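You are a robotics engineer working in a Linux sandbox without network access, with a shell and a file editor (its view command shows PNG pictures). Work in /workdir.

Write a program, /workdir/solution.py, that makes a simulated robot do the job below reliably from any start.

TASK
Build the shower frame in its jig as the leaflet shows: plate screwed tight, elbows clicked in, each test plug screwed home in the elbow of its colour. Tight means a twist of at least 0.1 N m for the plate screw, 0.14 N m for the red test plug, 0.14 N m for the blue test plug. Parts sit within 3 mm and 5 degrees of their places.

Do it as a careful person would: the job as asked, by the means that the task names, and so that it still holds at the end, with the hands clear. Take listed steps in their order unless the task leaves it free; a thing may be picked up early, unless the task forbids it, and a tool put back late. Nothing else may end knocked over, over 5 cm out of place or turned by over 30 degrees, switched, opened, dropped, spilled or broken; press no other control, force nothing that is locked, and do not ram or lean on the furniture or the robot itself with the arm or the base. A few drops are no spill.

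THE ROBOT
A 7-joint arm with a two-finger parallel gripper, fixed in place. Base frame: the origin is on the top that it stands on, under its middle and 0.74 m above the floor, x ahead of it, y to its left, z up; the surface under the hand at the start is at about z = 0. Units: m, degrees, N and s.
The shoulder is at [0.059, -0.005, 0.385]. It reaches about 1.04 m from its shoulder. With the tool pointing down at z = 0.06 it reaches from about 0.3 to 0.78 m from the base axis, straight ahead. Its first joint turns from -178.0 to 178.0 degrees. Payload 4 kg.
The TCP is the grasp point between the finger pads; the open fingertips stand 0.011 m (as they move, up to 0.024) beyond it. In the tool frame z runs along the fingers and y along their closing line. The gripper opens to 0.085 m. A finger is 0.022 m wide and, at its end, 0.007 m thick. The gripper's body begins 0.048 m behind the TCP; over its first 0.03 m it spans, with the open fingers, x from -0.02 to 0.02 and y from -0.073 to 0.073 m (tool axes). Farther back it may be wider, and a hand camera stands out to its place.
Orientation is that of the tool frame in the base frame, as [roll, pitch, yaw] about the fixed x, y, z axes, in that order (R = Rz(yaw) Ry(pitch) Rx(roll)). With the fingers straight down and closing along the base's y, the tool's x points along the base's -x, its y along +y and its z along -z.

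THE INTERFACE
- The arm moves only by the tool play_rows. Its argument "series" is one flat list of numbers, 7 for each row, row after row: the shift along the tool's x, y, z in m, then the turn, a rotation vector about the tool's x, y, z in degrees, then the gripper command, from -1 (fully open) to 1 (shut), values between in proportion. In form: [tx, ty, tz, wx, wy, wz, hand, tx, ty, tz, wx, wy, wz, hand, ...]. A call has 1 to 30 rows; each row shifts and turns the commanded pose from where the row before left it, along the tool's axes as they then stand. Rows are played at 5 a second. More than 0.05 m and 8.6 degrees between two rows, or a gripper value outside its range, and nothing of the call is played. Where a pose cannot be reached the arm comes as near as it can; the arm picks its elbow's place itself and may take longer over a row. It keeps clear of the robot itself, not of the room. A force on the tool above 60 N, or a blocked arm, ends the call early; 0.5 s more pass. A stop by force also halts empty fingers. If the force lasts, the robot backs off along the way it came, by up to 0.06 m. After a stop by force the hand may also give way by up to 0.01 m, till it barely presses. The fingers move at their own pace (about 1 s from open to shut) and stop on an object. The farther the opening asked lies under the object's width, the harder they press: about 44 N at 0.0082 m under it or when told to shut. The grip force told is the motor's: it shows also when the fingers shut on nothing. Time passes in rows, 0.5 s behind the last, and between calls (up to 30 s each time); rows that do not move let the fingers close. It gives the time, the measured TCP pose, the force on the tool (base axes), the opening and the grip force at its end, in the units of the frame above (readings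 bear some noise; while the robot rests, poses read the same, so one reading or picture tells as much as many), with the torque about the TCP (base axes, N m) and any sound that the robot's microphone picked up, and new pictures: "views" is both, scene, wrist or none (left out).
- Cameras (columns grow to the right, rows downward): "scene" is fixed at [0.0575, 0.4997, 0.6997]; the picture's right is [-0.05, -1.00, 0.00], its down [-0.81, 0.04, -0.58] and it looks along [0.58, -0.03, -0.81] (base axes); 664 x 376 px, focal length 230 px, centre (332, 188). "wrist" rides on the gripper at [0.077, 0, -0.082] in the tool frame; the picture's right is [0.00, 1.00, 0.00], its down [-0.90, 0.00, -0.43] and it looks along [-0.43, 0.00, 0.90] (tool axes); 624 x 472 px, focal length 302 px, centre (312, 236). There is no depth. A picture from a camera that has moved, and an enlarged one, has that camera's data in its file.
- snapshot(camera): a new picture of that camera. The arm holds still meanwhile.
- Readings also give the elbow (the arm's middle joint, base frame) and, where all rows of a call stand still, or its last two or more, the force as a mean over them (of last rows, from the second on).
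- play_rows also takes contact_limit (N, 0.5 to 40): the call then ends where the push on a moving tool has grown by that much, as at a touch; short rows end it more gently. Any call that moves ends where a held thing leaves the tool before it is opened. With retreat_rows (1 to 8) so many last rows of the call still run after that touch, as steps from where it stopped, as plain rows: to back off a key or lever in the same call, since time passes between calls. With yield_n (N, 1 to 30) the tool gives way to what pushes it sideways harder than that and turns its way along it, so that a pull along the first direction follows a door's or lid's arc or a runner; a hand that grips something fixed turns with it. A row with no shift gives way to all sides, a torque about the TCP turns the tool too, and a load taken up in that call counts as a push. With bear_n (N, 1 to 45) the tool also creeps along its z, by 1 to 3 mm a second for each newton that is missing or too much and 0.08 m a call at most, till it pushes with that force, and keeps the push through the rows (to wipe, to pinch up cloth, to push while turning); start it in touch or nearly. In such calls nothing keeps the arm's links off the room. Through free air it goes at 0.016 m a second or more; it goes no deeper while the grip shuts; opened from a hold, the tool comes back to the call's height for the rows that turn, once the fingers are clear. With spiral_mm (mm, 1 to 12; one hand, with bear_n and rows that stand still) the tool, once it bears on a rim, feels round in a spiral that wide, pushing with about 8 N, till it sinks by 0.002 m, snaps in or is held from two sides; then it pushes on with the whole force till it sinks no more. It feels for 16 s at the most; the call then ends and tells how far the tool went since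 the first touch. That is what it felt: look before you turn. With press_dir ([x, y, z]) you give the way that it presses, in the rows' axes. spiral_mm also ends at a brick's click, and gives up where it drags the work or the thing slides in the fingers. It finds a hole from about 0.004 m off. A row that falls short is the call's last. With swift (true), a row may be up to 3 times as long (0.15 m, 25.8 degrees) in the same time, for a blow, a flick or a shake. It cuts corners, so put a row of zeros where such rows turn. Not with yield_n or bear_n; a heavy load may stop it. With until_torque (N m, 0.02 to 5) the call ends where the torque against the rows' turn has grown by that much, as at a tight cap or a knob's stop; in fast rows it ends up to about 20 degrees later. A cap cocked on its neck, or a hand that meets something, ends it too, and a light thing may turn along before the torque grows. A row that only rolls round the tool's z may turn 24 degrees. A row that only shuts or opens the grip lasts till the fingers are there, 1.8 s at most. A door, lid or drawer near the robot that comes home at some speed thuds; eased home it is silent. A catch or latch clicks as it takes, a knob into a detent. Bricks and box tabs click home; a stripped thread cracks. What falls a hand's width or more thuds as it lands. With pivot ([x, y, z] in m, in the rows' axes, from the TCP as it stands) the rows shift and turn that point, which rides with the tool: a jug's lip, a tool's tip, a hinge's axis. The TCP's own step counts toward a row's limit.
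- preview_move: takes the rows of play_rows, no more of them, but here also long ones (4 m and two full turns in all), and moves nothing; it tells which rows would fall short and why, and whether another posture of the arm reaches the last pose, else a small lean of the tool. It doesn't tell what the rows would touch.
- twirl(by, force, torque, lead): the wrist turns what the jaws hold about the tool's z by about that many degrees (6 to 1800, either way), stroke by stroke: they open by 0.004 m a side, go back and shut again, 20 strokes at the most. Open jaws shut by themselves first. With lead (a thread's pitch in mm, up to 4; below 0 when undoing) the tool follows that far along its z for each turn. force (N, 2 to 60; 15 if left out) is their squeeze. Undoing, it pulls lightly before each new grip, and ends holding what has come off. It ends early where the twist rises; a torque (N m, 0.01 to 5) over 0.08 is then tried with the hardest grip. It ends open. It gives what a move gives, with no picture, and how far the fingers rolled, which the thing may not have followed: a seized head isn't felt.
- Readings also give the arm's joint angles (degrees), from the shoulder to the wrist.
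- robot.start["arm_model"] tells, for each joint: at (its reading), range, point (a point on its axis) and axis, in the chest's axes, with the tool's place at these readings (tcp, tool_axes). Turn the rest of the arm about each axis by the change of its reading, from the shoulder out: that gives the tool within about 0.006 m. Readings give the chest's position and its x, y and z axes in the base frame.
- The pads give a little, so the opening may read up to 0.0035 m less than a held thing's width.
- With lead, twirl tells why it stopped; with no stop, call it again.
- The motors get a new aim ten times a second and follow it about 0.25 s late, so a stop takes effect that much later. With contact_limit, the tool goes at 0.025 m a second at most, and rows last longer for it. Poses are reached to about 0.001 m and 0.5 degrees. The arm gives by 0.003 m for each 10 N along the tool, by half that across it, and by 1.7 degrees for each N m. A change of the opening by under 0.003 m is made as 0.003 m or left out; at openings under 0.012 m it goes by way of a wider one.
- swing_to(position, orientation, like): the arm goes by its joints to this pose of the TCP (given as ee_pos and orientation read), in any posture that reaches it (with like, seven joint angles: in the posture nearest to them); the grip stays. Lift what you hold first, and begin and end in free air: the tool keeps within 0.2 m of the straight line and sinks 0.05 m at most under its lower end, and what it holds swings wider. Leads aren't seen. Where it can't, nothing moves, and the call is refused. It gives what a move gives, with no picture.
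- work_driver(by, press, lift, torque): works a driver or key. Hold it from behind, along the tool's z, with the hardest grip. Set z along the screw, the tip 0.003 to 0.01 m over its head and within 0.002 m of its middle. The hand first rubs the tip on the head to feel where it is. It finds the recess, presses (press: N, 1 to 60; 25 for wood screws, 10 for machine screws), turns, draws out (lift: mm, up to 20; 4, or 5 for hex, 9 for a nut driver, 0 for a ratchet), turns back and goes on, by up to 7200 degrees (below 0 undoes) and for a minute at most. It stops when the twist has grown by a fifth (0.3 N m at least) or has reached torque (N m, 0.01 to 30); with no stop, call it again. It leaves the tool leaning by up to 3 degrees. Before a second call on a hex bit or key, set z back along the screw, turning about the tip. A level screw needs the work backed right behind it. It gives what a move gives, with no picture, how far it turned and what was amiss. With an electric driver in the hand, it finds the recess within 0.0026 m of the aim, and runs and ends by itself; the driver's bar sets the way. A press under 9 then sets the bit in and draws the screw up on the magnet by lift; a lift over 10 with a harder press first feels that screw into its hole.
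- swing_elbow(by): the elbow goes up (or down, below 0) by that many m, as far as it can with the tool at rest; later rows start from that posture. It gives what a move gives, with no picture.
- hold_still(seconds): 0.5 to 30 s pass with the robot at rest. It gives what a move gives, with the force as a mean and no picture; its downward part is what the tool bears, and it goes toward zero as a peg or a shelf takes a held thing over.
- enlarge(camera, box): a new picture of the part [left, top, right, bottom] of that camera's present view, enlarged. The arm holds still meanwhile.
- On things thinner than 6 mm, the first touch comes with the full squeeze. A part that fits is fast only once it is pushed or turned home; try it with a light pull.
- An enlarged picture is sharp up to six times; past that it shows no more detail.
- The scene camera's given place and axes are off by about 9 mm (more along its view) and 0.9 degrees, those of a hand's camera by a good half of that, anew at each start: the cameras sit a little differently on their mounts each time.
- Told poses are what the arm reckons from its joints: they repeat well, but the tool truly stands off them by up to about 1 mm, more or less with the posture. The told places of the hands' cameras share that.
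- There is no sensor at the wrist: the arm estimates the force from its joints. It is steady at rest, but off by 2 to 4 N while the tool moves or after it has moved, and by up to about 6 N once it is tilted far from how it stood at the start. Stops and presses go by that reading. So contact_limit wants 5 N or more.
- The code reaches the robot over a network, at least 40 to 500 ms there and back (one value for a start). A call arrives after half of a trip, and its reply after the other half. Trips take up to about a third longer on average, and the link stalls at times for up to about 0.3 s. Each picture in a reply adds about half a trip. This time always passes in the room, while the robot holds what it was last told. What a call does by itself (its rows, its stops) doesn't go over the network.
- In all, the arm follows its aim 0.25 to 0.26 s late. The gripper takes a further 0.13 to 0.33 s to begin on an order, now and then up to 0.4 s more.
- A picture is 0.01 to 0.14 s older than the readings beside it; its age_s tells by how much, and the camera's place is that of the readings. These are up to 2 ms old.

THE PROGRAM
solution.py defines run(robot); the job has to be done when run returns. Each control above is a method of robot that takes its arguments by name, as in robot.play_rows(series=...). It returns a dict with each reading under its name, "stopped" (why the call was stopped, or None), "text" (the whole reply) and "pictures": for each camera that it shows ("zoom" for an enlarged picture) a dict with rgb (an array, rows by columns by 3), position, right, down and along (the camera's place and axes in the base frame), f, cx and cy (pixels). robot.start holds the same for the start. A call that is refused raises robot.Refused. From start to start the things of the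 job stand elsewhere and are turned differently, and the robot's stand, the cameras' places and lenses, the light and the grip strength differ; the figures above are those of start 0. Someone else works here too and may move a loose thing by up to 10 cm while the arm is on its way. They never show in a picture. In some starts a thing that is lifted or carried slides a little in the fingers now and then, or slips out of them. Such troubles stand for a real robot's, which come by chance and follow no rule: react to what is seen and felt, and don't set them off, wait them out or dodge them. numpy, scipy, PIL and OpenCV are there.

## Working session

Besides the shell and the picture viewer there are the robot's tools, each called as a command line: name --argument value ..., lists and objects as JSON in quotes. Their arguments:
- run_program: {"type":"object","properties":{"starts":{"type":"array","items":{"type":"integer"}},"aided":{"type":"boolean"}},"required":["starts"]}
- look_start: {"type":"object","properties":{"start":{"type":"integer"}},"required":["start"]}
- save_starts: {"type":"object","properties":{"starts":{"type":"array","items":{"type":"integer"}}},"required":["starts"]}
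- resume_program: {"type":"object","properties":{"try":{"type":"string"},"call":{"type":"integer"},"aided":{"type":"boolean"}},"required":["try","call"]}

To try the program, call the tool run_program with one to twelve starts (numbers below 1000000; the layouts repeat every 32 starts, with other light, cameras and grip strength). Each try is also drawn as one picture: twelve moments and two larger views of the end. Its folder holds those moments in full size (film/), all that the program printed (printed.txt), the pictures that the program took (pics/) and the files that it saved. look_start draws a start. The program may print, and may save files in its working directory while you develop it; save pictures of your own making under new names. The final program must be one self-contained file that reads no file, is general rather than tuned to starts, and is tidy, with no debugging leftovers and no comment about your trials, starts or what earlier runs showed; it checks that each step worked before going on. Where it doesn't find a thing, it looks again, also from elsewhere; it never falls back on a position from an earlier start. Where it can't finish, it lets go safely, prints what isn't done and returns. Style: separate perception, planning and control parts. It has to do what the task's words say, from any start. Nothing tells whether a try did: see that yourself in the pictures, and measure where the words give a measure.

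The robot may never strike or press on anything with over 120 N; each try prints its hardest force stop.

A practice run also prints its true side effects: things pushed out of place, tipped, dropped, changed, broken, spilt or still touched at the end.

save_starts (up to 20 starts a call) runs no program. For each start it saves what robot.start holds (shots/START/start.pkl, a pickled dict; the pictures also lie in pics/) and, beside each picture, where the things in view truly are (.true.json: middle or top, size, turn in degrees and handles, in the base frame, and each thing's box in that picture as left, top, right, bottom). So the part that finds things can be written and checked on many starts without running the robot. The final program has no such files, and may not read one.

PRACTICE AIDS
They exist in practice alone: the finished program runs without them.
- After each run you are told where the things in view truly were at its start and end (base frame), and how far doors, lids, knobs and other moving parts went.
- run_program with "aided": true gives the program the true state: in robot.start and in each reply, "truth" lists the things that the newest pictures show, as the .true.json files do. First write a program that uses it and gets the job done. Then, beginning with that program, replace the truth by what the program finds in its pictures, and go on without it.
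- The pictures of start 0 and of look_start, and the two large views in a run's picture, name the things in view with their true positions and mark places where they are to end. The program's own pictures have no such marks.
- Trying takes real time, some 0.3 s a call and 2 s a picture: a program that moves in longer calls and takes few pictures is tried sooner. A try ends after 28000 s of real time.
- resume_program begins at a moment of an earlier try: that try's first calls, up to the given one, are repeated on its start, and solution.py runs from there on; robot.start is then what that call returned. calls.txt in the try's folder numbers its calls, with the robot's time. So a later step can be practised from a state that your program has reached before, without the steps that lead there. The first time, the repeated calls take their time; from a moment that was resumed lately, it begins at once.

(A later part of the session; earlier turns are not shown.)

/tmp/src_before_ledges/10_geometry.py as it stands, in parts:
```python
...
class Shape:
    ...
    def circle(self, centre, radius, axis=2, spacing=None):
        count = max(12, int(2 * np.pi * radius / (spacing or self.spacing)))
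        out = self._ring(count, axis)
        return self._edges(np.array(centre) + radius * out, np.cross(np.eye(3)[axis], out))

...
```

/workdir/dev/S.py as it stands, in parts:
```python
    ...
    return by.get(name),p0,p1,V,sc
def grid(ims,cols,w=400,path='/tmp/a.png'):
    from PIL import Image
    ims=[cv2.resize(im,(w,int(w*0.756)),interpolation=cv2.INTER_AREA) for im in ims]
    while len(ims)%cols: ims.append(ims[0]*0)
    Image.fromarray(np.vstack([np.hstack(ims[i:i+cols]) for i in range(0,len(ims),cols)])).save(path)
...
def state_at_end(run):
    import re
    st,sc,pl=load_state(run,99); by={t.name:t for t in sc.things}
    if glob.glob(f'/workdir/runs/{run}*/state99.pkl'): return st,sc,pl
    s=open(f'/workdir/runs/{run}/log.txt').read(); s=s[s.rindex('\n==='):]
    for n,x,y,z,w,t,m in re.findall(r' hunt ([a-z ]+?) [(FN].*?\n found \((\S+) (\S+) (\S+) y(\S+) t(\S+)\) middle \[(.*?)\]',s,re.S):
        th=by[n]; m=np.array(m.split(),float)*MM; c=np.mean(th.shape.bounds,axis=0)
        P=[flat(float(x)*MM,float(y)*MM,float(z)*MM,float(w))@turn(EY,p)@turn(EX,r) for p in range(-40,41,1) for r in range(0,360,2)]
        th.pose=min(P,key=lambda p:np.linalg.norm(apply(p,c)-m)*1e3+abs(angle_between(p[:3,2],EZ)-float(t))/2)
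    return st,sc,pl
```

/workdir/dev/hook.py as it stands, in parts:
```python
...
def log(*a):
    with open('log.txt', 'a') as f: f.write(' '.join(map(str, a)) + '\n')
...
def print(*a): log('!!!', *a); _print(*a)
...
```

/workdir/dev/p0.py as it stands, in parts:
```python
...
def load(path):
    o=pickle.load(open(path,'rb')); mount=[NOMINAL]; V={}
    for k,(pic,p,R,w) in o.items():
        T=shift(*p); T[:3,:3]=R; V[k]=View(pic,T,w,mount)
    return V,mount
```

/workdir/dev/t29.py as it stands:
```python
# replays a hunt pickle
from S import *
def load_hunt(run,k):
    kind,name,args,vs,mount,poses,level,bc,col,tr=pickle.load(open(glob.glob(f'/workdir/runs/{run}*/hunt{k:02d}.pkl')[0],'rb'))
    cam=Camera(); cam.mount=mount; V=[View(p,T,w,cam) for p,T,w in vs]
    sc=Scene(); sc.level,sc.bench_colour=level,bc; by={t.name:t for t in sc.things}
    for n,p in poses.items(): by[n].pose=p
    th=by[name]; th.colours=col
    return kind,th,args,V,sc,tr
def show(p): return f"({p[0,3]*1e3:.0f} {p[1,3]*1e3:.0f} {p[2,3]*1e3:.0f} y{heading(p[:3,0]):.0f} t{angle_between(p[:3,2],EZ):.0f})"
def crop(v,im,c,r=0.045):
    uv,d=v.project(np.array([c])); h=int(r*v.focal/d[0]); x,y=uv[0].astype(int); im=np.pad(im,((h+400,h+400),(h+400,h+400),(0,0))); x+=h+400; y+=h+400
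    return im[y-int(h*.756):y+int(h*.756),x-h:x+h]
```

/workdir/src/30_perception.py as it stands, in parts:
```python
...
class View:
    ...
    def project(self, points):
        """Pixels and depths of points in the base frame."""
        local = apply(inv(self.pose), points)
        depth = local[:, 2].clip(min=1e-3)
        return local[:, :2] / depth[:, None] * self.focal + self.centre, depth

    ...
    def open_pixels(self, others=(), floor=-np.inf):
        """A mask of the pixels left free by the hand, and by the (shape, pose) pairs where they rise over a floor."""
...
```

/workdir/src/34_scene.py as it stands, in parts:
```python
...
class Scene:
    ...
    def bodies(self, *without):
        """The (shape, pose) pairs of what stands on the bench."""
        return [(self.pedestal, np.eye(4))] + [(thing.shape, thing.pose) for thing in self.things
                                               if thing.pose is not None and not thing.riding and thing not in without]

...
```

```bash
cd /workdir; for n in 178 184; do echo "== $n"; awk '/=== 6 /{p=1} p' runs/051_start$n/log.txt | grep -E '^ (hunt|found)|^!!!|^   -> \(|^===' | cut -c1-170; done
```

```text
== 178
=== 6 first plate screw in its insert (call 175, cpu 29)
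 hunt first plate screw False
   -> (434.2 -146.5 7.1 y-136.25 t79.0) mixer plate [0.356, 0.216, 0.088] -90.0 t0; plate screw [0.438, -0.143, 0.004] -11.0 t79;
 found (433.8 -146.6 6.8 y-136.46 t77.9) middle [ 438.2  -142.43    5.49]
!!! DROP first plate screw [0.38 0.22 0.16]
!!! first plate screw in its insert: the first plate screw has left the fingers
 hunt first plate screw (376.8 224.7 0.8 y-89.87 t0.2)
   -> (526.1 -31.7 7.1 y43.52 t79.0) mixer plate [0.356, 0.216, 0.088] -90.0 t0; plate screw [0.339, 0.212, 0.085] 145.0 t79; plate screw [0.521, -0.036, 0.004] -82.0 t79
 found (526.0 -32.1 5.9 y43.70 t78.1) middle [521.69 -36.26   4.59]
!!! DROP first plate screw [0.44 0.15 0.16]
!!! first plate screw in its insert: the first plate screw has left the fingers
 hunt first plate screw (440.0 149.5 0.8 y-89.88 t0.5)
   -> (440.3 207.8 7.1 y-85.90 t79.0) mixer plate [0.356, 0.216, 0.088] -90.0 t0; plate screw [0.339, 0.212, 0.085] 145.0 t79; plate screw [0.439, 0.213, 0.004] 39.0 t79;
 found (439.4 207.5 5.8 y-85.66 t78.6) middle [438.93 213.5    4.59]
=== 7 second plate screw in its insert (call 456, cpu 90)
 hunt second plate screw False
   -> (254.9 57.4 21.5 y-179.49 t79.0) mixer plate [0.356, 0.216, 0.088] -90.0 t0;
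   -> (341.7 218.2 88.0 y65.98 t79.0) mixer plate [0.356, 0.216, 0.088] -90.0 t0; plate screw [0.339, 0.212, 0.085] 145.0 t79; plate screw [0.356, 0.24, 0.081] 43.0 t0;
 found (341.4 217.9 87.5 y66.00 t78.8) middle [338.9  212.38  86.28]
!!! DROP second plate screw [0.43 0.13 0.16]
!!! second plate screw in its insert: the second plate screw has left the fingers
 hunt second plate screw (430.1 133.7 0.8 y-89.87 t0.2)
   -> (432.3 194.5 7.1 y-105.94 t79.0) mixer plate [0.356, 0.216, 0.088] -90.0 t0; plate screw [0.433, 0.199, 0.004] -27.0 t79; plate screw [0.356, 0.24, 0.081] 43.0 t0;
 found (431.8 194.1 6.4 y-106.28 t81.0) middle [433.51 199.93   5.44]
 hunt red test plug (510.1 -107.8 0.8 y61.19 t0.0)
 found (498.0 -46.6 0.8 y32.06 t0.0) middle [498.02 -46.63  19.27]
!!! DROP second plate screw [ 0.45 -0.08  0.21]
!!! second plate screw in its insert: the second plate screw has left the fingers
 hunt second plate screw (455.7 -73.5 0.8 y-81.57 t60.7)
   -> (469.9 -58.7 7.1 y3.17 t79.0) mixer plate [0.356, 0.216, 0.088] -90.0 t0; plate screw [0.463, -0.059, 0.004] -77.0 t79;
 found (469.9 -58.6 5.9 y2.98 t79.2) middle [463.83 -58.92   4.8 ]
!!! DROP second plate screw [0.4  0.16 0.16]
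!!! second plate screw in its insert: the second plate screw has left the fingers
 hunt second plate screw (397.7 163.4 0.8 y-89.91 t0.2)
   -> (254.4 57.2 21.5 y-179.40 t79.0) mixer plate [0.357, 0.214, 0.088] -90.0 t0;
!!! second plate screw in its insert: can't find the second plate screw
 hunt second plate screw (397.7 163.4 0.8 y-89.91 t0.2)
   -> (541.2 164.0 7.1 y-179.93 t79.0) mixer plate [0.357, 0.214, 0.088] -90.0 t0; plate screw [0.397, 0.162, 0.025] -168.0 t0; plate screw [0.356, 0.24, 0.081] 43.0 t0;
 found (543.4 159.2 7.6 y-167.49 t68.9) middle [548.62 161.45   5.43]
 hunt second plate screw (543.4 159.2 7.6 y-167.49 t68.9)
!!! second plate screw in its insert: can't find the second plate screw
 hunt second plate screw (543.4 159.2 7.6 y-167.49 t68.9)
   -> (549.5 159.4 24.5 y173.21 t79.0) mixer plate [0.357, 0.214, 0.088] -90.0 t0; plate screw [0.397, 0.162, 0.025] -168.0 t0; plate screw [0.356, 0.24, 0.081] 43.0 t0;
 found (547.9 158.2 21.3 y177.25 t74.7) middle [553.81 158.26  19.69]
!!! second plate screw in its insert: found no way to take the second plate screw
 hunt second plate screw (548.2 165.3 21.4 y172.27 t74.7)
   -> (257.6 57.2 21.5 y-179.54 t79.0) mixer plate [0.357, 0.214, 0.088] -90.0 t0;
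   -> (378.2 117.0 88.0 y4.28 t79.0) mixer plate [0.357, 0.214, 0.088] -90.0 t0;
!!! second plate screw in its insert: can't find the second plate screw
!!! <run_path>.Trouble: GAVE UP second plate screw in its insert
== 184
=== 6 first plate screw in its insert (call 236, cpu 33)
 hunt first plate screw False
   -> (510.2 -266.6 6.3 y-75.92 t79.0) mixer plate [0.356, -0.034, 0.088] -90.0 t0; plate screw [0.512, -0.222, 0.004] 47.0 t79; plate screw [0.509, -0.261, 0.004] 159.0 
 found (510.0 -266.6 5.4 y-76.39 t78.1) middle [ 508.62 -260.72    4.12]
!!! DROP first plate screw [ 0.48 -0.14  0.16]
!!! first plate screw in its insert: the first plate screw has left the fingers
 hunt first plate screw (479.9 -138.1 -0.0 y-89.96 t1.7)
   -> (468.0 -219.2 6.3 y91.87 t79.0) mixer plate [0.356, -0.034, 0.088] -90.0 t0; plate screw [0.512, -0.222, 0.004] 47.0 t79; plate screw [0.468, -0.225, 0.004] -9.0 t7
 found (468.1 -219.2 5.5 y91.68 t78.7) middle [ 468.27 -225.25    4.3 ]
!!! DROP first plate screw [ 0.46 -0.11  0.16]
!!! first plate screw in its insert: the first plate screw has left the fingers
 hunt first plate screw (460.8 -107.8 -0.0 y-89.92 t0.5)
   -> (455.5 -65.9 6.3 y55.46 t79.0) mixer plate [0.356, -0.034, 0.088] -90.0 t0; plate screw [0.512, -0.222, 0.004] 47.0 t79; plate screw [0.452, -0.071, 0.004] -24.0 t7
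 found (455.3 -65.7 5.4 y55.79 t77.6) middle [451.93 -70.73   4.07]
!!! DROP first plate screw [ 0.41 -0.05  0.16]
!!! first plate screw in its insert: the first plate screw has left the fingers
 hunt first plate screw (407.3 -46.7 -0.0 y-89.94 t0.6)
   -> (506.5 -221.2 6.3 y172.12 t79.0) mixer plate [0.356, -0.034, 0.088] -90.0 t0; plate screw [0.512, -0.222, 0.004] 47.0 t79; plate screw [0.409, -0.035, 0.019] 23.0 t
 found (506.6 -221.2 5.6 y172.04 t80.9) middle [ 512.57 -222.      4.63]
=== 7 second plate screw in its insert (call 615, cpu 100)
 hunt second plate screw False
!!! second plate screw in its insert: can't find the second plate screw
 hunt second plate screw False
!!! second plate screw in its insert: can't find the second plate screw
 hunt second plate screw False
!!! second plate screw in its insert: can't find the second plate screw
 hunt second plate screw False
!!! second plate screw in its insert: can't find the second plate screw
 hunt second plate screw False
!!! second plate screw in its insert: can't find the second plate screw
 hunt second plate screw False
   -> (214.0 -192.9 21.4 y-2.07 t79.0) mixer plate [0.356, -0.034, 0.088] -90.0 t0;
 found (213.6 -189.0 22.8 y1.89 t75.6) middle [ 207.62 -189.47   21.26]
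 hunt second plate screw (213.6 -189.0 22.8 y1.89 t75.6)
!!! second plate screw in its insert: can't find the second plate screw
 hunt second plate screw (213.6 -189.0 22.8 y1.89 t75.6)
   -> (214.0 -192.7 21.4 y-1.86 t79.0) mixer plate [0.356, -0.034, 0.088] -90.0 t0;
 found (213.7 -189.1 22.7 y1.95 t75.4) middle [ 207.76 -189.59   21.11]
!!! second plate screw in its insert: found no way to take the second plate screw
!!! <run_path>.Trouble: GAVE UP second plate screw in its insert
```

```bash
cd /workdir; for n in 180 181 182; do echo "== $n"; awk '/=== 6 /{p=1} p' runs/051_start$n/log.txt | grep -E '^ (hunt|found)|^!!!|^   -> \(|^===' | uniq | cut -c1-170; done
```

```text
== 180
=== 6 first plate screw in its insert (call 203, cpu 30)
 hunt first plate screw False
   -> (549.9 -33.7 5.4 y90.16 t79.0) mixer plate [0.358, 0.166, 0.088] -90.0 t0; plate screw [0.55, -0.04, 0.004] -144.0 t79;
 found (549.9 -33.5 4.9 y90.36 t77.9) middle [549.94 -39.55   3.61]
!!! DROP first plate screw [0.48 0.02 0.16]
!!! first plate screw in its insert: the first plate screw has left the fingers
 hunt first plate screw (479.5 17.7 -0.9 y-89.91 t1.0)
   -> (471.2 -82.2 5.4 y-100.46 t79.0) mixer plate [0.358, 0.166, 0.088] -90.0 t0; plate screw [0.472, -0.077, 0.004] 24.0 t79; plate screw [0.525, 0.052, 0.004] -55.0 t7
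 found (471.4 -82.2 5.4 y-100.04 t77.8) middle [472.37 -76.32   4.1 ]
!!! DROP first plate screw [0.41 0.14 0.16]
!!! first plate screw in its insert: the first plate screw has left the fingers
 hunt first plate screw (410.0 140.8 -0.9 y-89.96 t0.3)
   -> (408.4 198.4 20.9 y-88.04 t79.0) mixer plate [0.358, 0.166, 0.088] -90.0 t0; plate screw [0.409, 0.204, 0.019] 4.0 t79; plate screw [0.525, 0.052, 0.004] -55.0 t79;
   -> (537.6 94.7 5.4 y-177.04 t79.0) mixer plate [0.358, 0.166, 0.088] -90.0 t0; plate screw [0.409, 0.204, 0.019] 4.0 t79; plate screw [0.525, 0.052, 0.004] -55.0 t79;
 found (537.8 95.6 2.8 y-179.17 t88.8) middle [543.93  95.77   2.68]
!!! first plate screw in its insert: found no way to take the first plate screw
!!! <run_path>.Trouble: GAVE UP first plate screw in its insert
== 181
=== 6 first plate screw in its insert (call 177, cpu 28)
 hunt first plate screw False
   -> (173.9 -422.7 6.6 y-49.90 t79.0) mixer plate [0.37, -0.063, 0.088] -135.0 t0; plate screw [0.171, -0.418, 0.004] -175.0 t79;
 found (173.9 -422.7 6.0 y-49.77 t79.6) middle [ 169.98 -418.04    4.94]
 hunt first plate screw (334.3 -507.7 5.2 y148.37 t79.1)
   -> (333.2 -511.9 6.6 y-156.79 t79.0) mixer plate [0.37, -0.063, 0.088] -135.0 t0; plate screw [0.325, -0.474, 0.004] -2.0 t79; plate screw [0.339, -0.51, 0.004] -32.0 
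 found (333.0 -511.9 5.0 y-156.83 t78.3) middle [ 338.49 -509.58    3.75]
!!! DROP first plate screw [ 0.36 -0.23  0.16]
!!! first plate screw in its insert: the first plate screw has left the fingers
 hunt first plate screw (363.9 -231.0 0.3 y-135.19 t1.9)
   -> (400.5 -305.9 24.5 y135.04 t79.0) mixer plate [0.37, -0.063, 0.088] -135.0 t0; plate screw [0.325, -0.474, 0.004] -2.0 t79; plate screw [0.401, -0.159, 0.004] 172.0
 found (397.0 -306.6 22.9 y138.53 t76.9) middle [ 401.71 -310.35   21.55]
 hunt first plate screw (397.0 -306.6 22.9 y138.53 t76.9)
   -> (404.1 -302.3 21.6 y121.27 t79.0) mixer plate [0.37, -0.063, 0.088] -135.0 t0; plate screw [0.401, -0.159, 0.004] 172.0 t79;
 found (403.2 -300.8 19.8 y117.31 t84.1) middle [ 405.84 -306.37   19.2 ]
!!! first plate screw in its insert: found no way to take the first plate screw
!!! <run_path>.Trouble: GAVE UP first plate screw in its insert
== 182
=== 6 first plate screw in its insert (call 221, cpu 37)
 hunt first plate screw False
   -> (539.0 -204.2 6.6 y-107.94 t79.0) mixer plate [0.357, 0.064, 0.088] -90.0 t0; plate screw [0.449, 0.001, 0.004] -53.0 t79; plate screw [0.54, -0.198, 0.004] 17.0 t7
 found (538.8 -204.0 6.0 y-107.88 t78.2) middle [ 540.67 -198.22    4.77]
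!!! DROP first plate screw [0.43 0.03 0.16]
!!! first plate screw in its insert: the first plate screw has left the fingers
 hunt first plate screw (432.2 31.2 0.2 y-89.77 t0.8)
   -> (444.4 0.7 6.6 y-178.19 t79.0) mixer plate [0.357, 0.064, 0.088] -90.0 t0; plate screw [0.449, 0.001, 0.004] -53.0 t79; plate screw [0.429, -0.043, 0.004] -36.0 t79
 found (443.4 0.5 5.1 y-178.59 t78.2) middle [449.45   0.62   3.82]
!!! DROP first plate screw [ 0.48 -0.04  0.16]
!!! first plate screw in its insert: the first plate screw has left the fingers
 hunt first plate screw (482.2 -38.9 0.2 y-89.90 t0.8)
   -> (481.4 -35.2 22.4 y0.00 t0.0) mixer plate [0.357, 0.064, 0.088] -90.0 t0; plate screw [0.48, -0.037, 0.016] -93.0 t16; plate screw [0.429, -0.043, 0.004] -36.0 t79;
 found (481.7 -35.1 22.5 y-0.13 t5.6) middle [482.21 -34.75  16.37]
!!! DROP first plate screw [0.44 0.03 0.16]
!!! first plate screw in its insert: the first plate screw has left the fingers
 hunt first plate screw (435.3 27.6 0.2 y-89.88 t0.6)
   -> (454.9 89.8 6.6 y-103.89 t79.0) mixer plate [0.357, 0.066, 0.088] -90.0 t0; plate screw [0.455, 0.095, 0.004] 21.0 t79; plate screw [0.429, -0.043, 0.004] -36.0 t79
 found (454.2 89.3 4.8 y-103.41 t79.0) middle [455.6   95.13   3.61]
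=== 7 second plate screw in its insert (call 518, cpu 81)
 hunt second plate screw False
   -> (430.3 -38.2 6.6 y88.71 t79.0) mixer plate [0.357, 0.067, 0.088] -90.0 t0; plate screw [0.429, -0.043, 0.004] -36.0 t79;
 found (428.6 -37.5 5.8 y91.01 t79.1) middle [428.91 -43.5    4.6 ]
!!! second plate screw in its insert: found no way to take the second plate screw
!!! <run_path>.Trouble: GAVE UP second plate screw in its insert
```

```bash
cd /workdir; for n in 177 178 179 180 181 182 183 184; do awk '/=== 6 /{p=1} p' runs/051_start$n/log.txt | grep -E -A14 '^   -> \(' | grep -E '^   -> \(|refit .* screw ' | awk -v n=$n '/->/{printf "\n%s %s %s %s %s", n,$2,$3,$4,$6; k=1; next} k{printf " | %s %s %s", $6,$7,$12; k=0}'; done; echo; grep -B12 -A12 'stays 18' runs/051_start184/log.txt | cut -c1-210
```

```text
177 (503.2 -36.7 7.0 t79.0) | s0.67 n576 t78.9)
177 (548.5 18.1 24.6 t79.0) | s0.38 n477 t97.3)
177 (569.6 -88.4 7.0 t79.0) | s0.66 n538 t79.2)
177 (548.8 19.1 21.3 t79.0) | s0.46 n404 t97.8)
177 (476.5 52.0 20.7 t79.0) | s0.68 n567 t80.0)
177 (456.5 65.3 7.0 t79.0) | s0.62 n497 t79.5)
177 (457.0 -152.2 7.0 t79.0) | s0.68 n568 t78.8)
178 (434.2 -146.5 7.1 t79.0) | s0.68 n570 t77.9)
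178 (526.1 -31.7 7.1 t79.0) | s0.58 n615 t78.1)
178 (440.3 207.8 7.1 t79.0) | s0.65 n545 t78.6)
178 (254.9 57.4 21.5 t79.0) | s0.00 n0 t79.0)
178 (341.7 218.2 88.0 t79.0) | s0.73 n585 t78.8)
178 (432.3 194.5 7.1 t79.0) | s0.63 n573 t81.0)
178 (469.9 -58.7 7.1 t79.0) | s0.61 n513 t79.2)
178 (254.4 57.2 21.5 t79.0) | s0.00 n0 t79.0)
178 (541.2 164.0 7.1 t79.0) | s0.43 n318 t68.9)
178 (549.5 159.4 24.5 t79.0) | s0.52 n455 t74.7)
178 (257.6 57.2 21.5 t79.0)
178 (378.2 117.0 88.0 t79.0) | s0.36 n368 t96.2)
179 (577.4 -261.3 6.7 t79.0) | s0.63 n571 t78.3)
179 (379.8 -140.6 6.7 t79.0) | s0.61 n519 t78.8)
179 (384.2 -131.8 6.7 t79.0) | s0.63 n560 t81.8)
179 (636.7 -267.0 6.7 t79.0) | s0.65 n549 t81.3)
179 (439.9 -66.8 6.7 t79.0) | s0.70 n589 t78.5)
179 (489.3 -11.8 6.7 t79.0) | s0.65 n542 t78.8)
179 (640.1 -275.4 6.7 t79.0) | s0.72 n569 t76.7)
179 (525.1 11.8 6.7 t79.0) | s0.67 n554 t80.8)
180 (549.9 -33.7 5.4 t79.0) | s0.64 n589 t77.9)
180 (471.2 -82.2 5.4 t79.0) | s0.66 n619 t77.8)
180 (408.4 198.4 20.9 t79.0)
180 (537.6 94.7 5.4 t79.0) | s0.42 n279 t88.8)
181 (173.9 -422.7 6.6 t79.0) | s0.61 n594 t79.6)
181 (333.2 -511.9 6.6 t79.0) | s0.69 n575 t78.3)
181 (400.5 -305.9 24.5 t79.0) | s0.46 n426 t76.9)
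181 (404.1 -302.3 21.6 t79.0) | s0.59 n343 t84.1)
182 (539.0 -204.2 6.6 t79.0) | s0.65 n566 t78.2)
182 (444.4 0.7 6.6 t79.0) | s0.61 n566 t78.2)
182 (481.4 -35.2 22.4 t0.0) | s0.67 n454 t5.6)
182 (454.9 89.8 6.6 t79.0) | s0.63 n569 t79.0)
182 (430.3 -38.2 6.6 t79.0) | s0.69 n200 t79.1)
183 (478.4 -149.9 7.1 t79.0) | s0.60 n567 t78.4)
183 (509.6 -161.8 7.1 t79.0) | s0.46 n463 t85.1)
183 (506.5 -158.5 7.1 t79.0) | s0.71 n565 t80.9)
183 (446.3 -297.8 7.1 t79.0) | s0.64 n575 t78.2)
183 (389.1 -85.4 7.1 t79.0) | s0.65 n604 t78.3)
183 (419.3 -105.9 7.1 t79.0) | s0.66 n575 t77.6)
184 (510.2 -266.6 6.3 t79.0) | s0.70 n604 t78.1)
184 (468.0 -219.2 6.3 t79.0) | s0.75 n596 t78.7)
184 (455.5 -65.9 6.3 t79.0) | s0.70 n557 t77.6)
184 (506.5 -221.2 6.3 t79.0) | s0.76 n581 t80.9)
184 (214.0 -192.9 21.4 t79.0) | s0.53 n72 t75.6)
184 (214.0 -192.7 21.4 t79.0) | s0.50 n73 t75.4)
  #152 play_rows 6  t305.4 [240.6, -44.3, 123.8] [174.8, 36.3, -89.9] F[2.1, -1.2, -3.2] T[0.15, 0.3, 0.24] w45.4 g36 q[-47, 44, 0, 133, -32, 39, -9] ez0.69
  #153 play_rows 21 {'contact_limit': 10} t307.8 [240.4, -45.7, 113.0] [174.5, 36.6, -90.3] F[2.1, 0.3, -1.5] T[-0.27, 0.34, 0.4] w45.4 g37 q[-48, 46, 0, 133, -32, 38, -8] ez0.68 stopped in row 9: the force on 
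  #154 play_rows 5  t309.4 [240.3, -45.6, 124.1] [174.3, 36.1, -90.0] F[-0.2, -1.6, -3.5] T[0.21, 0.09, 0.1] w45.4 g36 q[-47, 44, 1, 133, -32, 39, -10] ez0.69
  #155 play_rows 21 {'contact_limit': 10} t311.9 [240.4, -45.8, 113.1] [174.2, 36.5, -90.1] F[2.6, -2.1, -0.7] T[0.16, 0.45, 0.27] w45.4 g36 q[-47, 46, 0, 132, -32, 38, -9] ez0.68 stopped in row 10: the force o
  #156 play_rows 5  t313.6 [238.7, -45.6, 123.7] [174.3, 36.3, -90.0] F[0.8, -0.3, 0.3] T[-0.36, 0.1, 0.3] w45.4 g36 q[-47, 44, 1, 133, -32, 39, -9] ez0.69
  #157 play_rows 21 {'contact_limit': 10} t316.1 [238.8, -45.7, 113.0] [174.3, 36.4, -90.1] F[-0.5, -1.9, 0.4] T[-0.05, 0.04, 0.09] w45.4 g36 q[-48, 46, 0, 133, -32, 38, -8] ez0.68 stopped in row 10: the force 
  #158 play_rows 5  t317.8 [238.6, -42.9, 124.0] [174.3, 36.1, -90.4] F[-1.2, -3.9, -2.6] T[-0.07, -0.03, -0.11] w44.6 g36 q[-47, 44, 1, 134, -32, 39, -9] ez0.69
  #159 play_rows 21 {'contact_limit': 10} t320.1 [238.8, -43.9, 114.5] [174.5, 36.0, -90.0] F[1.4, -4.0, -3.9] T[-0.06, 0.14, 0.28] w44.6 g36 q[-47, 46, 0, 133, -33, 37, -8] ez0.68 stopped in row 9: the force o
  #160 play_rows 5  t321.8 [239.4, -45.6, 122.8] [174.3, 36.2, -90.3] F[2.5, -3.9, -6.2] T[0.02, 0.28, 0.25] w44.6 g36 q[-47, 44, 1, 133, -32, 39, -9] ez0.69
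  #161 play_rows 4  t323.2 [239.2, -45.4, 123.9] [174.8, 35.8, -89.9] F[4.1, -8.4, -7.1] T[0.29, 0.53, 0.22] w44.6 g36 q[-47, 44, 1, 133, -32, 39, -9] ez0.69
  #162 play_rows 4  t324.6 [239.0, -45.4, 124.0] [174.8, 35.8, -89.8] F[3.7, -8.5, -6.5] T[0.26, 0.51, 0.25] w44.6 g36 q[-47, 44, 1, 133, -32, 39, -9] ez0.69
  #163 play_rows 21 {'contact_limit': 10} t327.9 [238.2, -43.5, 107.3] [174.6, 35.8, -89.9] F[2.3, -2.2, -3.2] T[-0.12, 0.4, 0.34] w44.6 g36 q[-48, 47, 0, 134, -34, 36, -7] ez0.67 stopped in row 14: the force o
!!! clip noggin on the studs: the clip noggin stays 18 mm over its seat
  #164 play_rows 5  t331.4 [238.0, -41.7, 167.7] [174.6, 36.0, -89.8] F[0.9, 0.2, -3.7] T[0.12, 0.14, 0.25] w44.6 g36 q[-45, 36, 3, 134, -29, 46, -14] ez0.73
  #165 swing_to 0 {'like': [43, 53, 0, 81, -8, 81, -17]} t336.9 [309.6, 292.7, 167.8] [174.6, 35.9, 20.1] F[-1.8, -0.2, -1.1] T[0.1, -0.2, 0.16] w44.6 g36 q[42, 53, -1, 82, -8, 81, -18] ez0.64
  #166 play_rows 9  t339.3 [280.2, 265.5, 63.0] [174.5, 36.1, 20.1] F[-0.3, 0.7, -0.1] T[0.01, 0.01, 0.25] w44.6 g37 q[42, 61, -1, 90, -8, 65, -16] ez0.59
  #167 play_rows 10 {'contact_limit': 7} t341.8 [280.7, 265.6, 45.2] [174.5, 36.0, 20.1] F[-1.0, 0.8, -0.9] T[-0.1, -0.05, 0.2] w44.6 g36 q[42, 63, -1, 89, -8, 63, -16] ez0.57 stopped in row 10: the force on th
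  #168 play_rows 1  t343.0 [280.7, 265.3, 45.2] [174.5, 36.0, 20.1] F[1.3, 0.2, 2.9] T[0.03, 0.15, 0.06] w54.4 g0 q[42, 63, -1, 89, -8, 63, -16] ez0.57
  #169 play_rows 6  t344.8 [278.2, 268.8, 94.9] [174.5, 36.0, 20.1] F[-2.0, 0.6, 1.4] T[0.01, -0.17, 0.23] w54.4 g0 q[42, 58, -2, 90, -8, 68, -17] ez0.61
 hunt clip noggin (272.5 261.0 2.2 y20.40 t0.2)
  #170 play_rows 1  t346.2 [278.2, 268.8, 94.8] [174.5, 36.0, 20.1] F[-2.0, 0.6, 1.4] T[0.01, -0.17, 0.21] w85.3 g0 q[42, 58, -2, 90, -8, 68, -17] ez0.61
  #171 play_rows 3  t347.6 [278.6, 269.0, 104.1] [174.5, 36.0, 20.1] F[-1.1, 0.8, 0.8] T[-0.07, -0.07, 0.14] w85.3 g0 q[42, 56, -2, 91, -8, 68, -17] ez0.62
  #172 swing_to 0 {'like': [48, 16, 0, 112, 0, 53, -27]} t350.3 [304.4, 268.8, 290.8] [-179.8, 0.0, 21.0] F[1.2, -0.1, -1.5] T[0.04, 0.26, 0.0] w85.3 g0 q[48, 16, 1, 112, -1, 53, -26] ez0.79
  #174 swing_to 0 {'like': [53, 16, 0, 111, 0, 53, 28]} t354.0 [281.0, 292.5, 289.9] [179.9, 0.2, 80.8] F[-1.5, 1.7, 0.2] T[-0.15, -0.17, 0.11] w85.3 g0 q[50, 16, -4, 111, 2, 53, 26] ez0.79
  #176 swing_to 0 {'like': [45, 12, 0, 116, 0, 51, -84]} t360.6 [295.4, 237.6, 290.4] [179.9, 0.1, -39.1] F[-2.9, 1.3, -0.5] T[-0.24, -0.29, 0.04] w85.3 g0 q[46, 12, 2, 116, -1, 52, -83] ez0.80
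```

```bash
cd /workdir/dev; cat > t48.py <<'E'
# the zoomed views in which search_screw found something, or in which a screw truly showed
from t29 import *
ims=[];rows=[]
for f in sorted(glob.glob('/workdir/runs/051*/hunt*.pkl')):
    d=pickle.load(open(f,'rb'))
    if d[0]!='screw': continue
    run=f.split('/')[3]; k=int(f.split('hunt')[-1][:-4]); L=open(f'/workdir/runs/{run}/log.txt').read().split('\n')
    i=next(i for i,l in enumerate(L) if l.startswith(f'  screw hunt{k:02d} ')); res=L[i+1]
    p=d[2][0]; T=[t for t in d[-1] if 'screw' in t['name'] and np.hypot(*(np.array(t['centre'][:2])-p[:2]))<0.018]
    found='-> (' in res
    if found and not T or T and (not found or T[0]['centre'][2]>0.01):
        im=np.ascontiguousarray(d[3][0][0]['rgb']); im=cv2.resize(im,(312,236),interpolation=cv2.INTER_AREA)
        cv2.putText(im,f"{run[-3:]}:{k} {'T' if T else '-'} {'found' if found else ''} z{p[2]*1e3:.0f}",(4,16),0,0.55,(0,255,0),2); ims.append(im)
print(len(ims))
while len(ims)%5: ims.append(ims[0]*0)
cv2.imwrite('/tmp/a.png',np.vstack([np.hstack(ims[i:i+5]) for i in range(0,len(ims),5)])[...,::-1])
E
OMP_NUM_THREADS=1 python t48.py
```

```text
40
```

View /tmp/a.png

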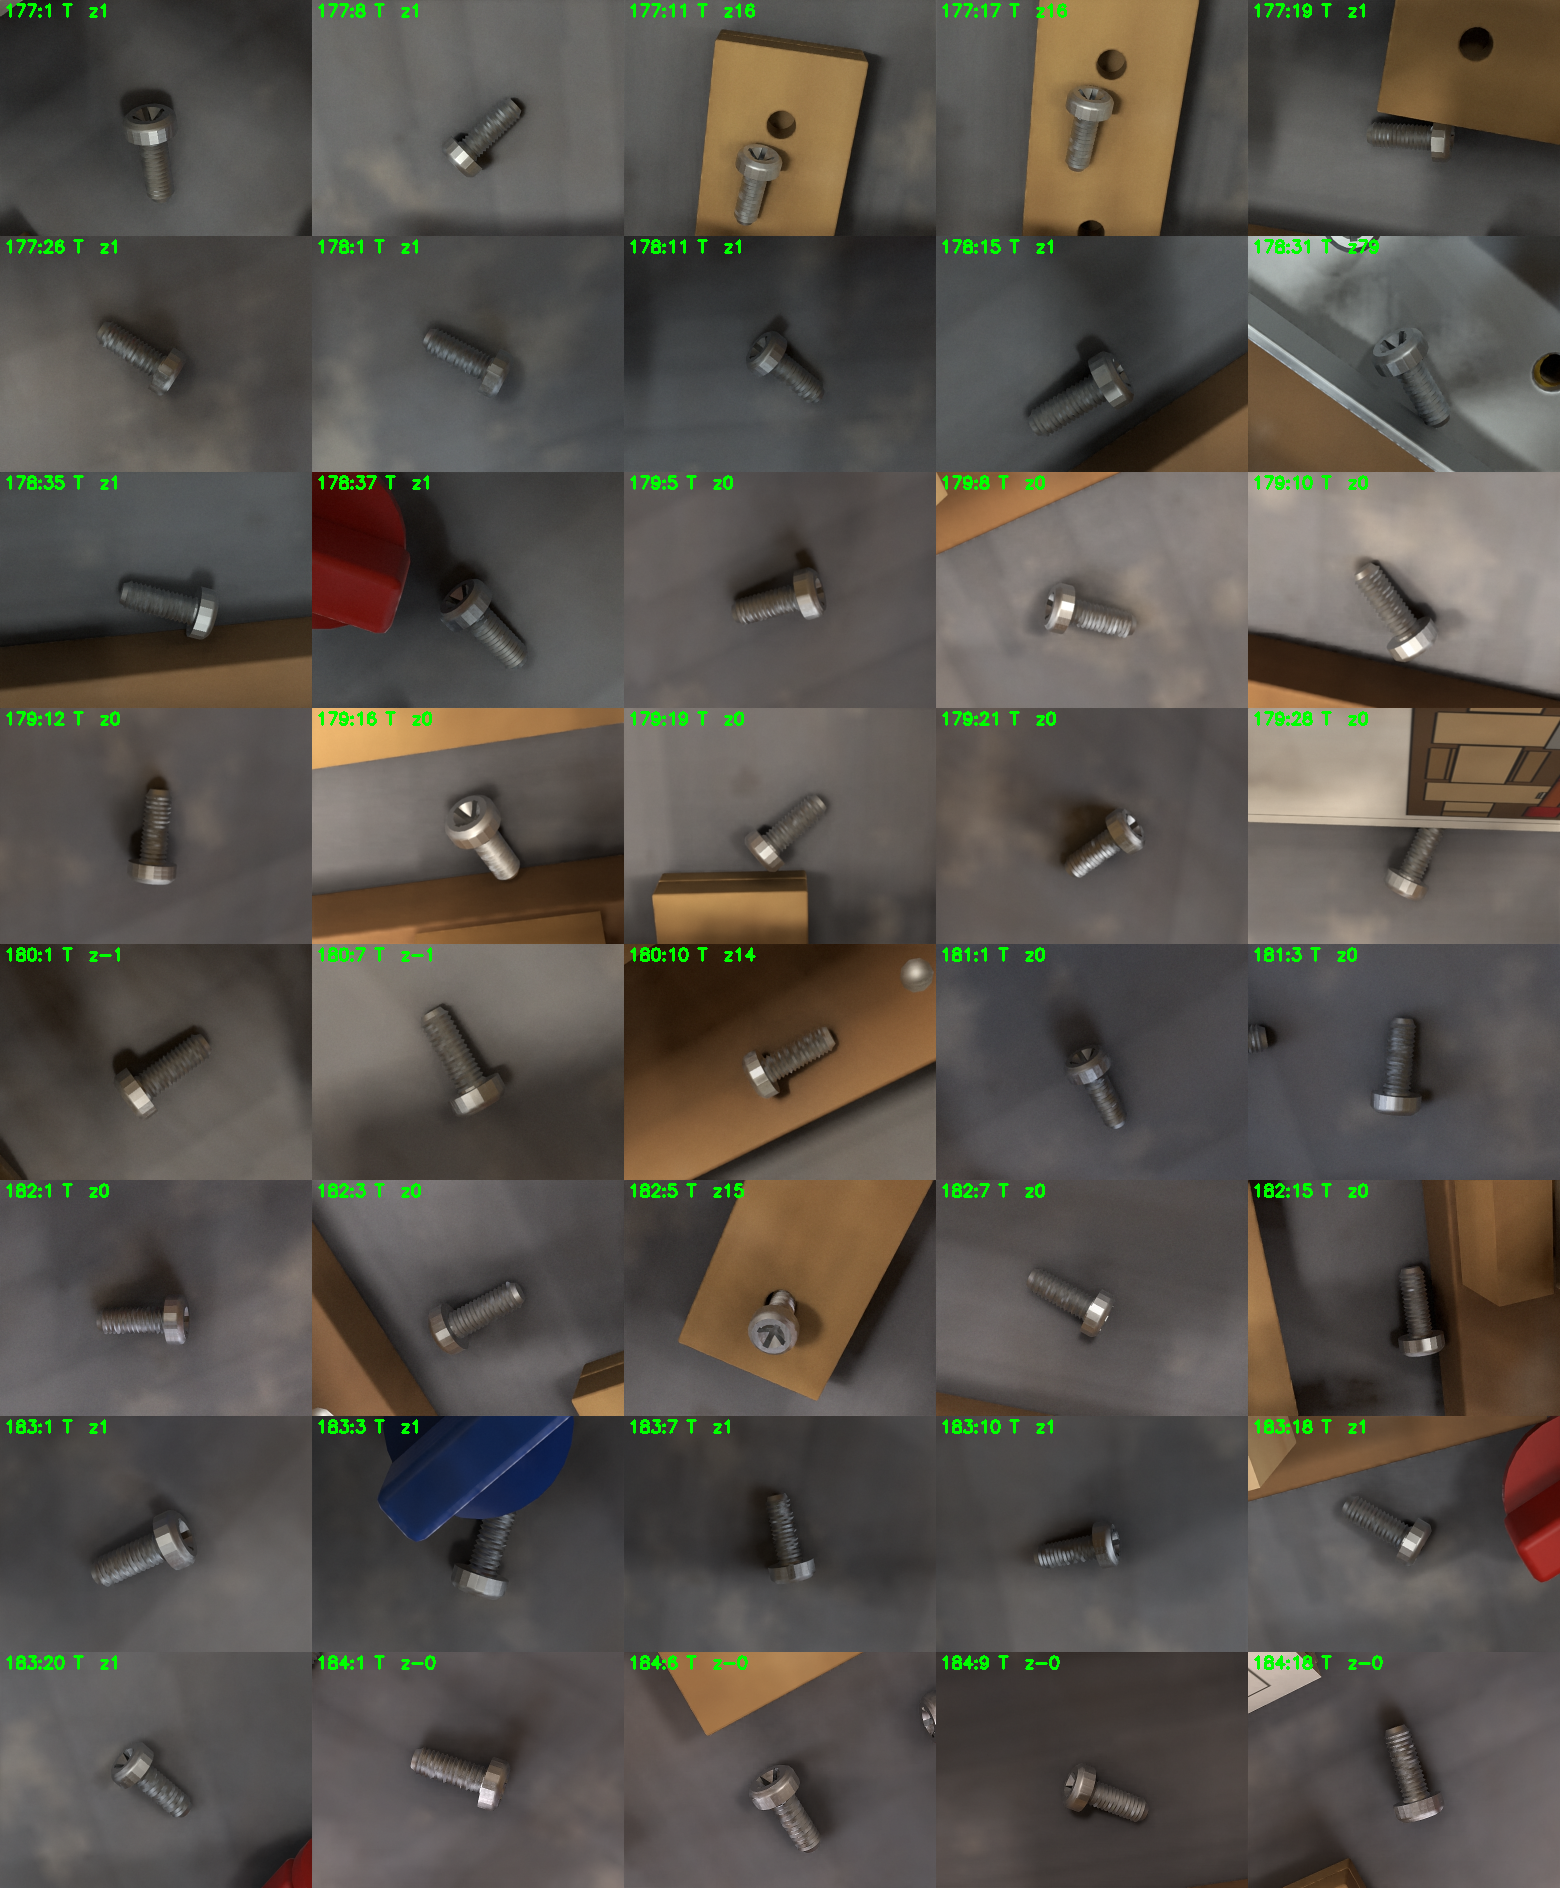

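```bash
cd /workdir; grep -A22 -e '-> (408.4' runs/051_start180/log.txt | cut -c1-170; echo; grep -A26 'DROP first plate screw . 0.41' runs/051_start184/log.txt | grep -v '^  #' | cut -c1-170; awk '/=== 7 /{p=1} p' runs/051_start184/log.txt | grep 'specks h15' | cut -c1-170; echo;  awk '/DROP second plate screw .0.4  0.16/{p=1} p' runs/051_start178/log.txt | grep 'specks h15' | cut -c1-170; grep -o 'leaflet \[[^;]*;' runs/051_start180/log.txt | uniq -c; grep '   leaflet' runs/051_start180/log.txt
```

```text
   -> (408.4 198.4 20.9 y-88.04 t79.0) mixer plate [0.358, 0.166, 0.088] -90.0 t0; plate screw [0.409, 0.204, 0.019] 4.0 t79; plate screw [0.525, 0.052, 0.004] -55.0 t79;
  #413 play_rows 3  t755.6 [454.7, 193.0, 111.6] [-162.6, -9.6, 148.2] F[2.0, -0.8, -5.2] T[0.01, 0.56, -0.25] w85.1 g0 q[26, 53, -2, 86, 3, 61, 121] ez0.64
  #414 swing_to 0 {'like': [28, 30, 0, 124, 0, 26, 95]} t758.2 [369.4, 162.4, 156.4] [179.9, 0.2, 122.7] F[2.3, 0.2, -1.1] T[-0.02, 0.45, 0.08] w85.1 g0 q[28, 30, 0, 124,
  screw hunt11 [0.36 0.19 0.08]
 fit261 search_screw first plate screw s0.22 n311 (352.4 192.3 87.8 y-10.96 t79.0) d[-1.82  2.48 -9.37][10.75 -0.   -2.09]
 fit262 search_screw first plate screw s0.20 n276 (353.8 190.9 87.8 y12.74 t79.0) d[-1.43  2.15 -7.38][ 7.13  0.   -1.39]
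 fit263 search_screw first plate screw s0.15 n274 (354.9 189.9 87.8 y26.60 t79.0) d[-1.24  1.43 -6.37][13.15 -0.   -2.56]
 fit264 search_screw first plate screw s0.20 n279 (356.2 191.2 87.8 y40.83 t79.0) d[-0.78  1.42 -4.  ][18.82  0.   -3.66]
 fit265 search_screw first plate screw s0.24 n309 (357.0 191.1 87.8 y63.12 t79.0) d[-0.69  0.29 -3.57][16.57  0.   -3.22]
 fit266 search_screw first plate screw s0.24 n304 (357.8 191.8 87.8 y87.48 t79.0) d[-0.59 -1.14 -3.04][12.29  0.   -2.39]
 fit267 search_screw first plate screw s0.27 n301 (356.5 191.1 87.8 y145.52 t79.0) d[-0.67 -0.19 -3.44][-25.05  -0.     4.87]
 fit268 search_screw first plate screw s0.27 n302 (356.5 191.0 87.8 y146.57 t79.0) d[-0.71 -0.65 -3.64][-6.45 -0.    1.25]
 fit269 search_screw first plate screw s0.25 n304 (357.2 191.3 87.8 y161.13 t79.0) d[-0.87 -1.53 -4.5 ][-1.1   0.    0.21]
 fit270 search_screw first plate screw s0.25 n308 (358.1 191.7 87.8 y-177.14 t79.0) d[-1.14 -1.92 -5.85][-2.8   0.    0.55]
 fit271 search_screw first plate screw s0.19 n291 (357.2 195.6 87.8 y-162.73 t79.0) d[-1.35 -5.46 -6.92][ 2.68  0.   -0.52]
 fit272 search_screw first plate screw s0.18 n273 (358.3 193.0 87.8 y-138.46 t79.0) d[-1.52 -1.66 -7.81][-1.52  0.    0.29]
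 fit273 search_screw first plate screw s0.18 n296 (358.5 193.7 87.8 y-112.23 t79.0) d[-1.73 -0.74 -8.89][-7.62  0.    1.48]
 fit274 search_screw first plate screw s0.18 n311 (354.8 195.3 87.8 y-106.48 t79.0) d[-1.91 -3.15 -9.81][ 6.37  0.   -1.24]
 fit275 search_screw first plate screw s0.19 n264 (357.0 195.9 87.8 y-71.43 t79.0) d[ -2.08   0.99 -10.71][-8.41 -0.    1.63]
 fit276 search_screw first plate screw s0.18 n262 (353.7 194.4 87.8 y-59.27 t79.0) d[ -2.01  -0.58 -10.34][-0.71  0.    0.14]
 fit277 search_screw first plate screw s0.19 n264 (353.5 193.3 87.8 y-41.09 t79.0) d[-1.88  0.4  -9.68][ 1.07 -0.   -0.21]
 fit278 search_screw first plate screw s0.19 n265 (353.7 192.6 87.8 y-28.33 t79.0) d[-1.71  1.52 -8.8 ][ 8.17 -0.   -1.59]
   -> False mixer plate [0.358, 0.166, 0.088] -90.0 t0; plate screw [0.409, 0.204, 0.019] 4.0 t79; plate screw [0.525, 0.052, 0.004] -55.0 t79;

!!! DROP first plate screw [ 0.41 -0.05  0.16]
!!! first plate screw in its insert: the first plate screw has left the fingers
 hunt first plate screw (407.3 -46.7 -0.0 y-89.94 t0.6)
  specks h0 v3 [(510, -220), (540, -7), (429, -184), (540, 11), (459, -130)]
  specks hunt10 [ 0.41 -0.05]
  specks h15 v3 [(480, -181), (480, -136), (405, -34), (258, -13), (273, -76)]
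  specks h78 v3 [(357, -10), (357, -61), (216, -145), (216, 74), (336, -100)]
  screw hunt11 [ 0.36 -0.06  0.08]
 fit257 search_screw first plate screw s0.22 n306 (355.4 -62.6 87.8 y-4.54 t79.0) d[-1.29 -1.88 -6.62][ 4.45  0.   -0.87]
 fit258 search_screw first plate screw s0.20 n276 (356.6 -63.2 87.8 y24.71 t79.0) d[-1.22 -2.16 -6.27][-4.62  0.    0.9 ]
 fit259 search_screw first plate screw s0.21 n276 (356.8 -62.6 87.8 y36.46 t79.0) d[-1.23 -1.24 -6.34][ 3.47  0.   -0.68]
 fit260 search_screw first plate screw s0.21 n300 (357.6 -63.1 87.8 y51.10 t79.0) d[-1.29 -1.49 -6.66][ 8.73  0.   -1.7 ]
 fit261 search_screw first plate screw s0.24 n266 (355.3 -61.8 87.8 y88.71 t79.0) d[-1.22  1.73 -6.26][-8.55  0.    1.66]
 fit262 search_screw first plate screw s0.22 n264 (358.2 -63.2 87.8 y96.25 t79.0) d[-1.43 -0.47 -7.37][ 3.68  0.   -0.72]
 fit263 search_screw first plate screw s0.23 n263 (356.6 -63.6 87.8 y123.08 t79.0) d[-1.36  1.95 -6.97][-3.02  0.    0.59]
 fit264 search_screw first plate screw s0.21 n264 (356.9 -63.5 87.8 y131.19 t79.0) d[-1.23  2.42 -6.34][ 8.64  0.   -1.68]
 fit265 search_screw first plate screw s0.22 n311 (357.4 -63.0 87.8 y160.16 t79.0) d[-1.12  2.12 -5.76][-0.16  0.    0.03]
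 fit266 search_screw first plate screw s0.21 n276 (357.7 -62.6 87.8 y-176.07 t79.0) d[-1.02  1.93 -5.24][-3.86 -0.    0.75]
  specks h15 v12 [(256, 128), (433, -289), (481, -181), (409, -31), (481, -139)]
  specks h15 v12 [(256, 131), (433, -289), (406, -31), (481, -181), (481, -139)]
  specks h15 v12 [(256, 131), (433, -289), (256, 71), (481, -181), (406, -31)]
  specks h15 v12 [(433, -289), (256, 128), (481, -181), (406, -31), (481, -139)]
  specks h15 v12 [(256, 131), (433, -289), (481, -181), (256, -202), (409, -34)]
  specks h15 v12 [(433, -289), (256, 131), (406, -37), (481, -136), (256, -202)]
  specks h15 v3 [(341, -197), (257, -200), (185, -107), (221, -194), (200, -194)]
  specks h15 v12 [(256, 131), (433, -289), (259, -202), (478, -139), (481, -181)]
  specks h15 v3 [(341, -197), (338, -44), (185, -107), (257, -197), (221, -197)]

  specks h15 v3 [(480, 113), (480, 71), (387, 161), (405, 284), (258, 119)]
  specks h15 v12 [(256, 50), (340, 386), (223, 50), (481, 68), (481, 113)]
  specks h15 v3 [(480, 113), (480, 71), (390, 161), (549, 287), (255, 116)]
  specks h15 v3 [(481, 72), (481, 114), (391, 162), (547, 297), (550, 159)]
  specks h15 v12 [(223, 50), (340, 386), (481, 68), (253, 53), (394, 164)]
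  specks h15 v3 [(484, 69), (484, 114), (394, 165), (550, 285), (550, 159)]
  specks h15 v3 [(483, 70), (483, 112), (393, 160), (549, 286), (549, 160)]
  specks h15 v12 [(340, 386), (256, 50), (394, 164), (223, 50), (481, 68)]
      5 leaflet [0.625, 0.214, 0.133] -87.0 t0;
      1 leaflet [0.625, 0.215, 0.133] -87.0 t0;
   leaflet (530.2 209.0 -0.9 y2.83 t0.0) 
```

```bash
cd /workdir/dev; cat > t49.py <<'E'
from t29 import *
ims=[]
for run,pt in (('051_start184',(0.409,-0.035,0.019)),('051_start178',(0.397,0.162,0.025))):
    fs=[f for f in sorted(glob.glob(f'/workdir/runs/{run}/hunt*.pkl'),key=lambda f:int(f.split('hunt')[-1][:-4])) for d in [pickle.load(open(f,'rb'))] if d[0]=='specks' and np.hypot(*(d[2][0]-pt[:2]))<0.02]
    k=int(fs[0].split('hunt')[-1][:-4]); kind,th,args,V,sc,tr=load_hunt(run,k); print(run,k)
    row=[]
    for v in V:
        im=v.rgb.copy(); m=v.open_pixels(sc.bodies(),sc.level+0.02)==0; im[m]=im[m]*0.5+(0,60,0)
        uv=v.project(np.array([pt]))[0][0].astype(int); cv2.circle(im,tuple(uv.tolist()),22,(255,0,0),1); row.append(im)
    ims.append(np.hstack(row))
cv2.imwrite('/tmp/a.png',np.vstack(ims)[...,::-1])
E
OMP_NUM_THREADS=1 python t49.py
```

```text
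051_start184 10
051_start178 38
```

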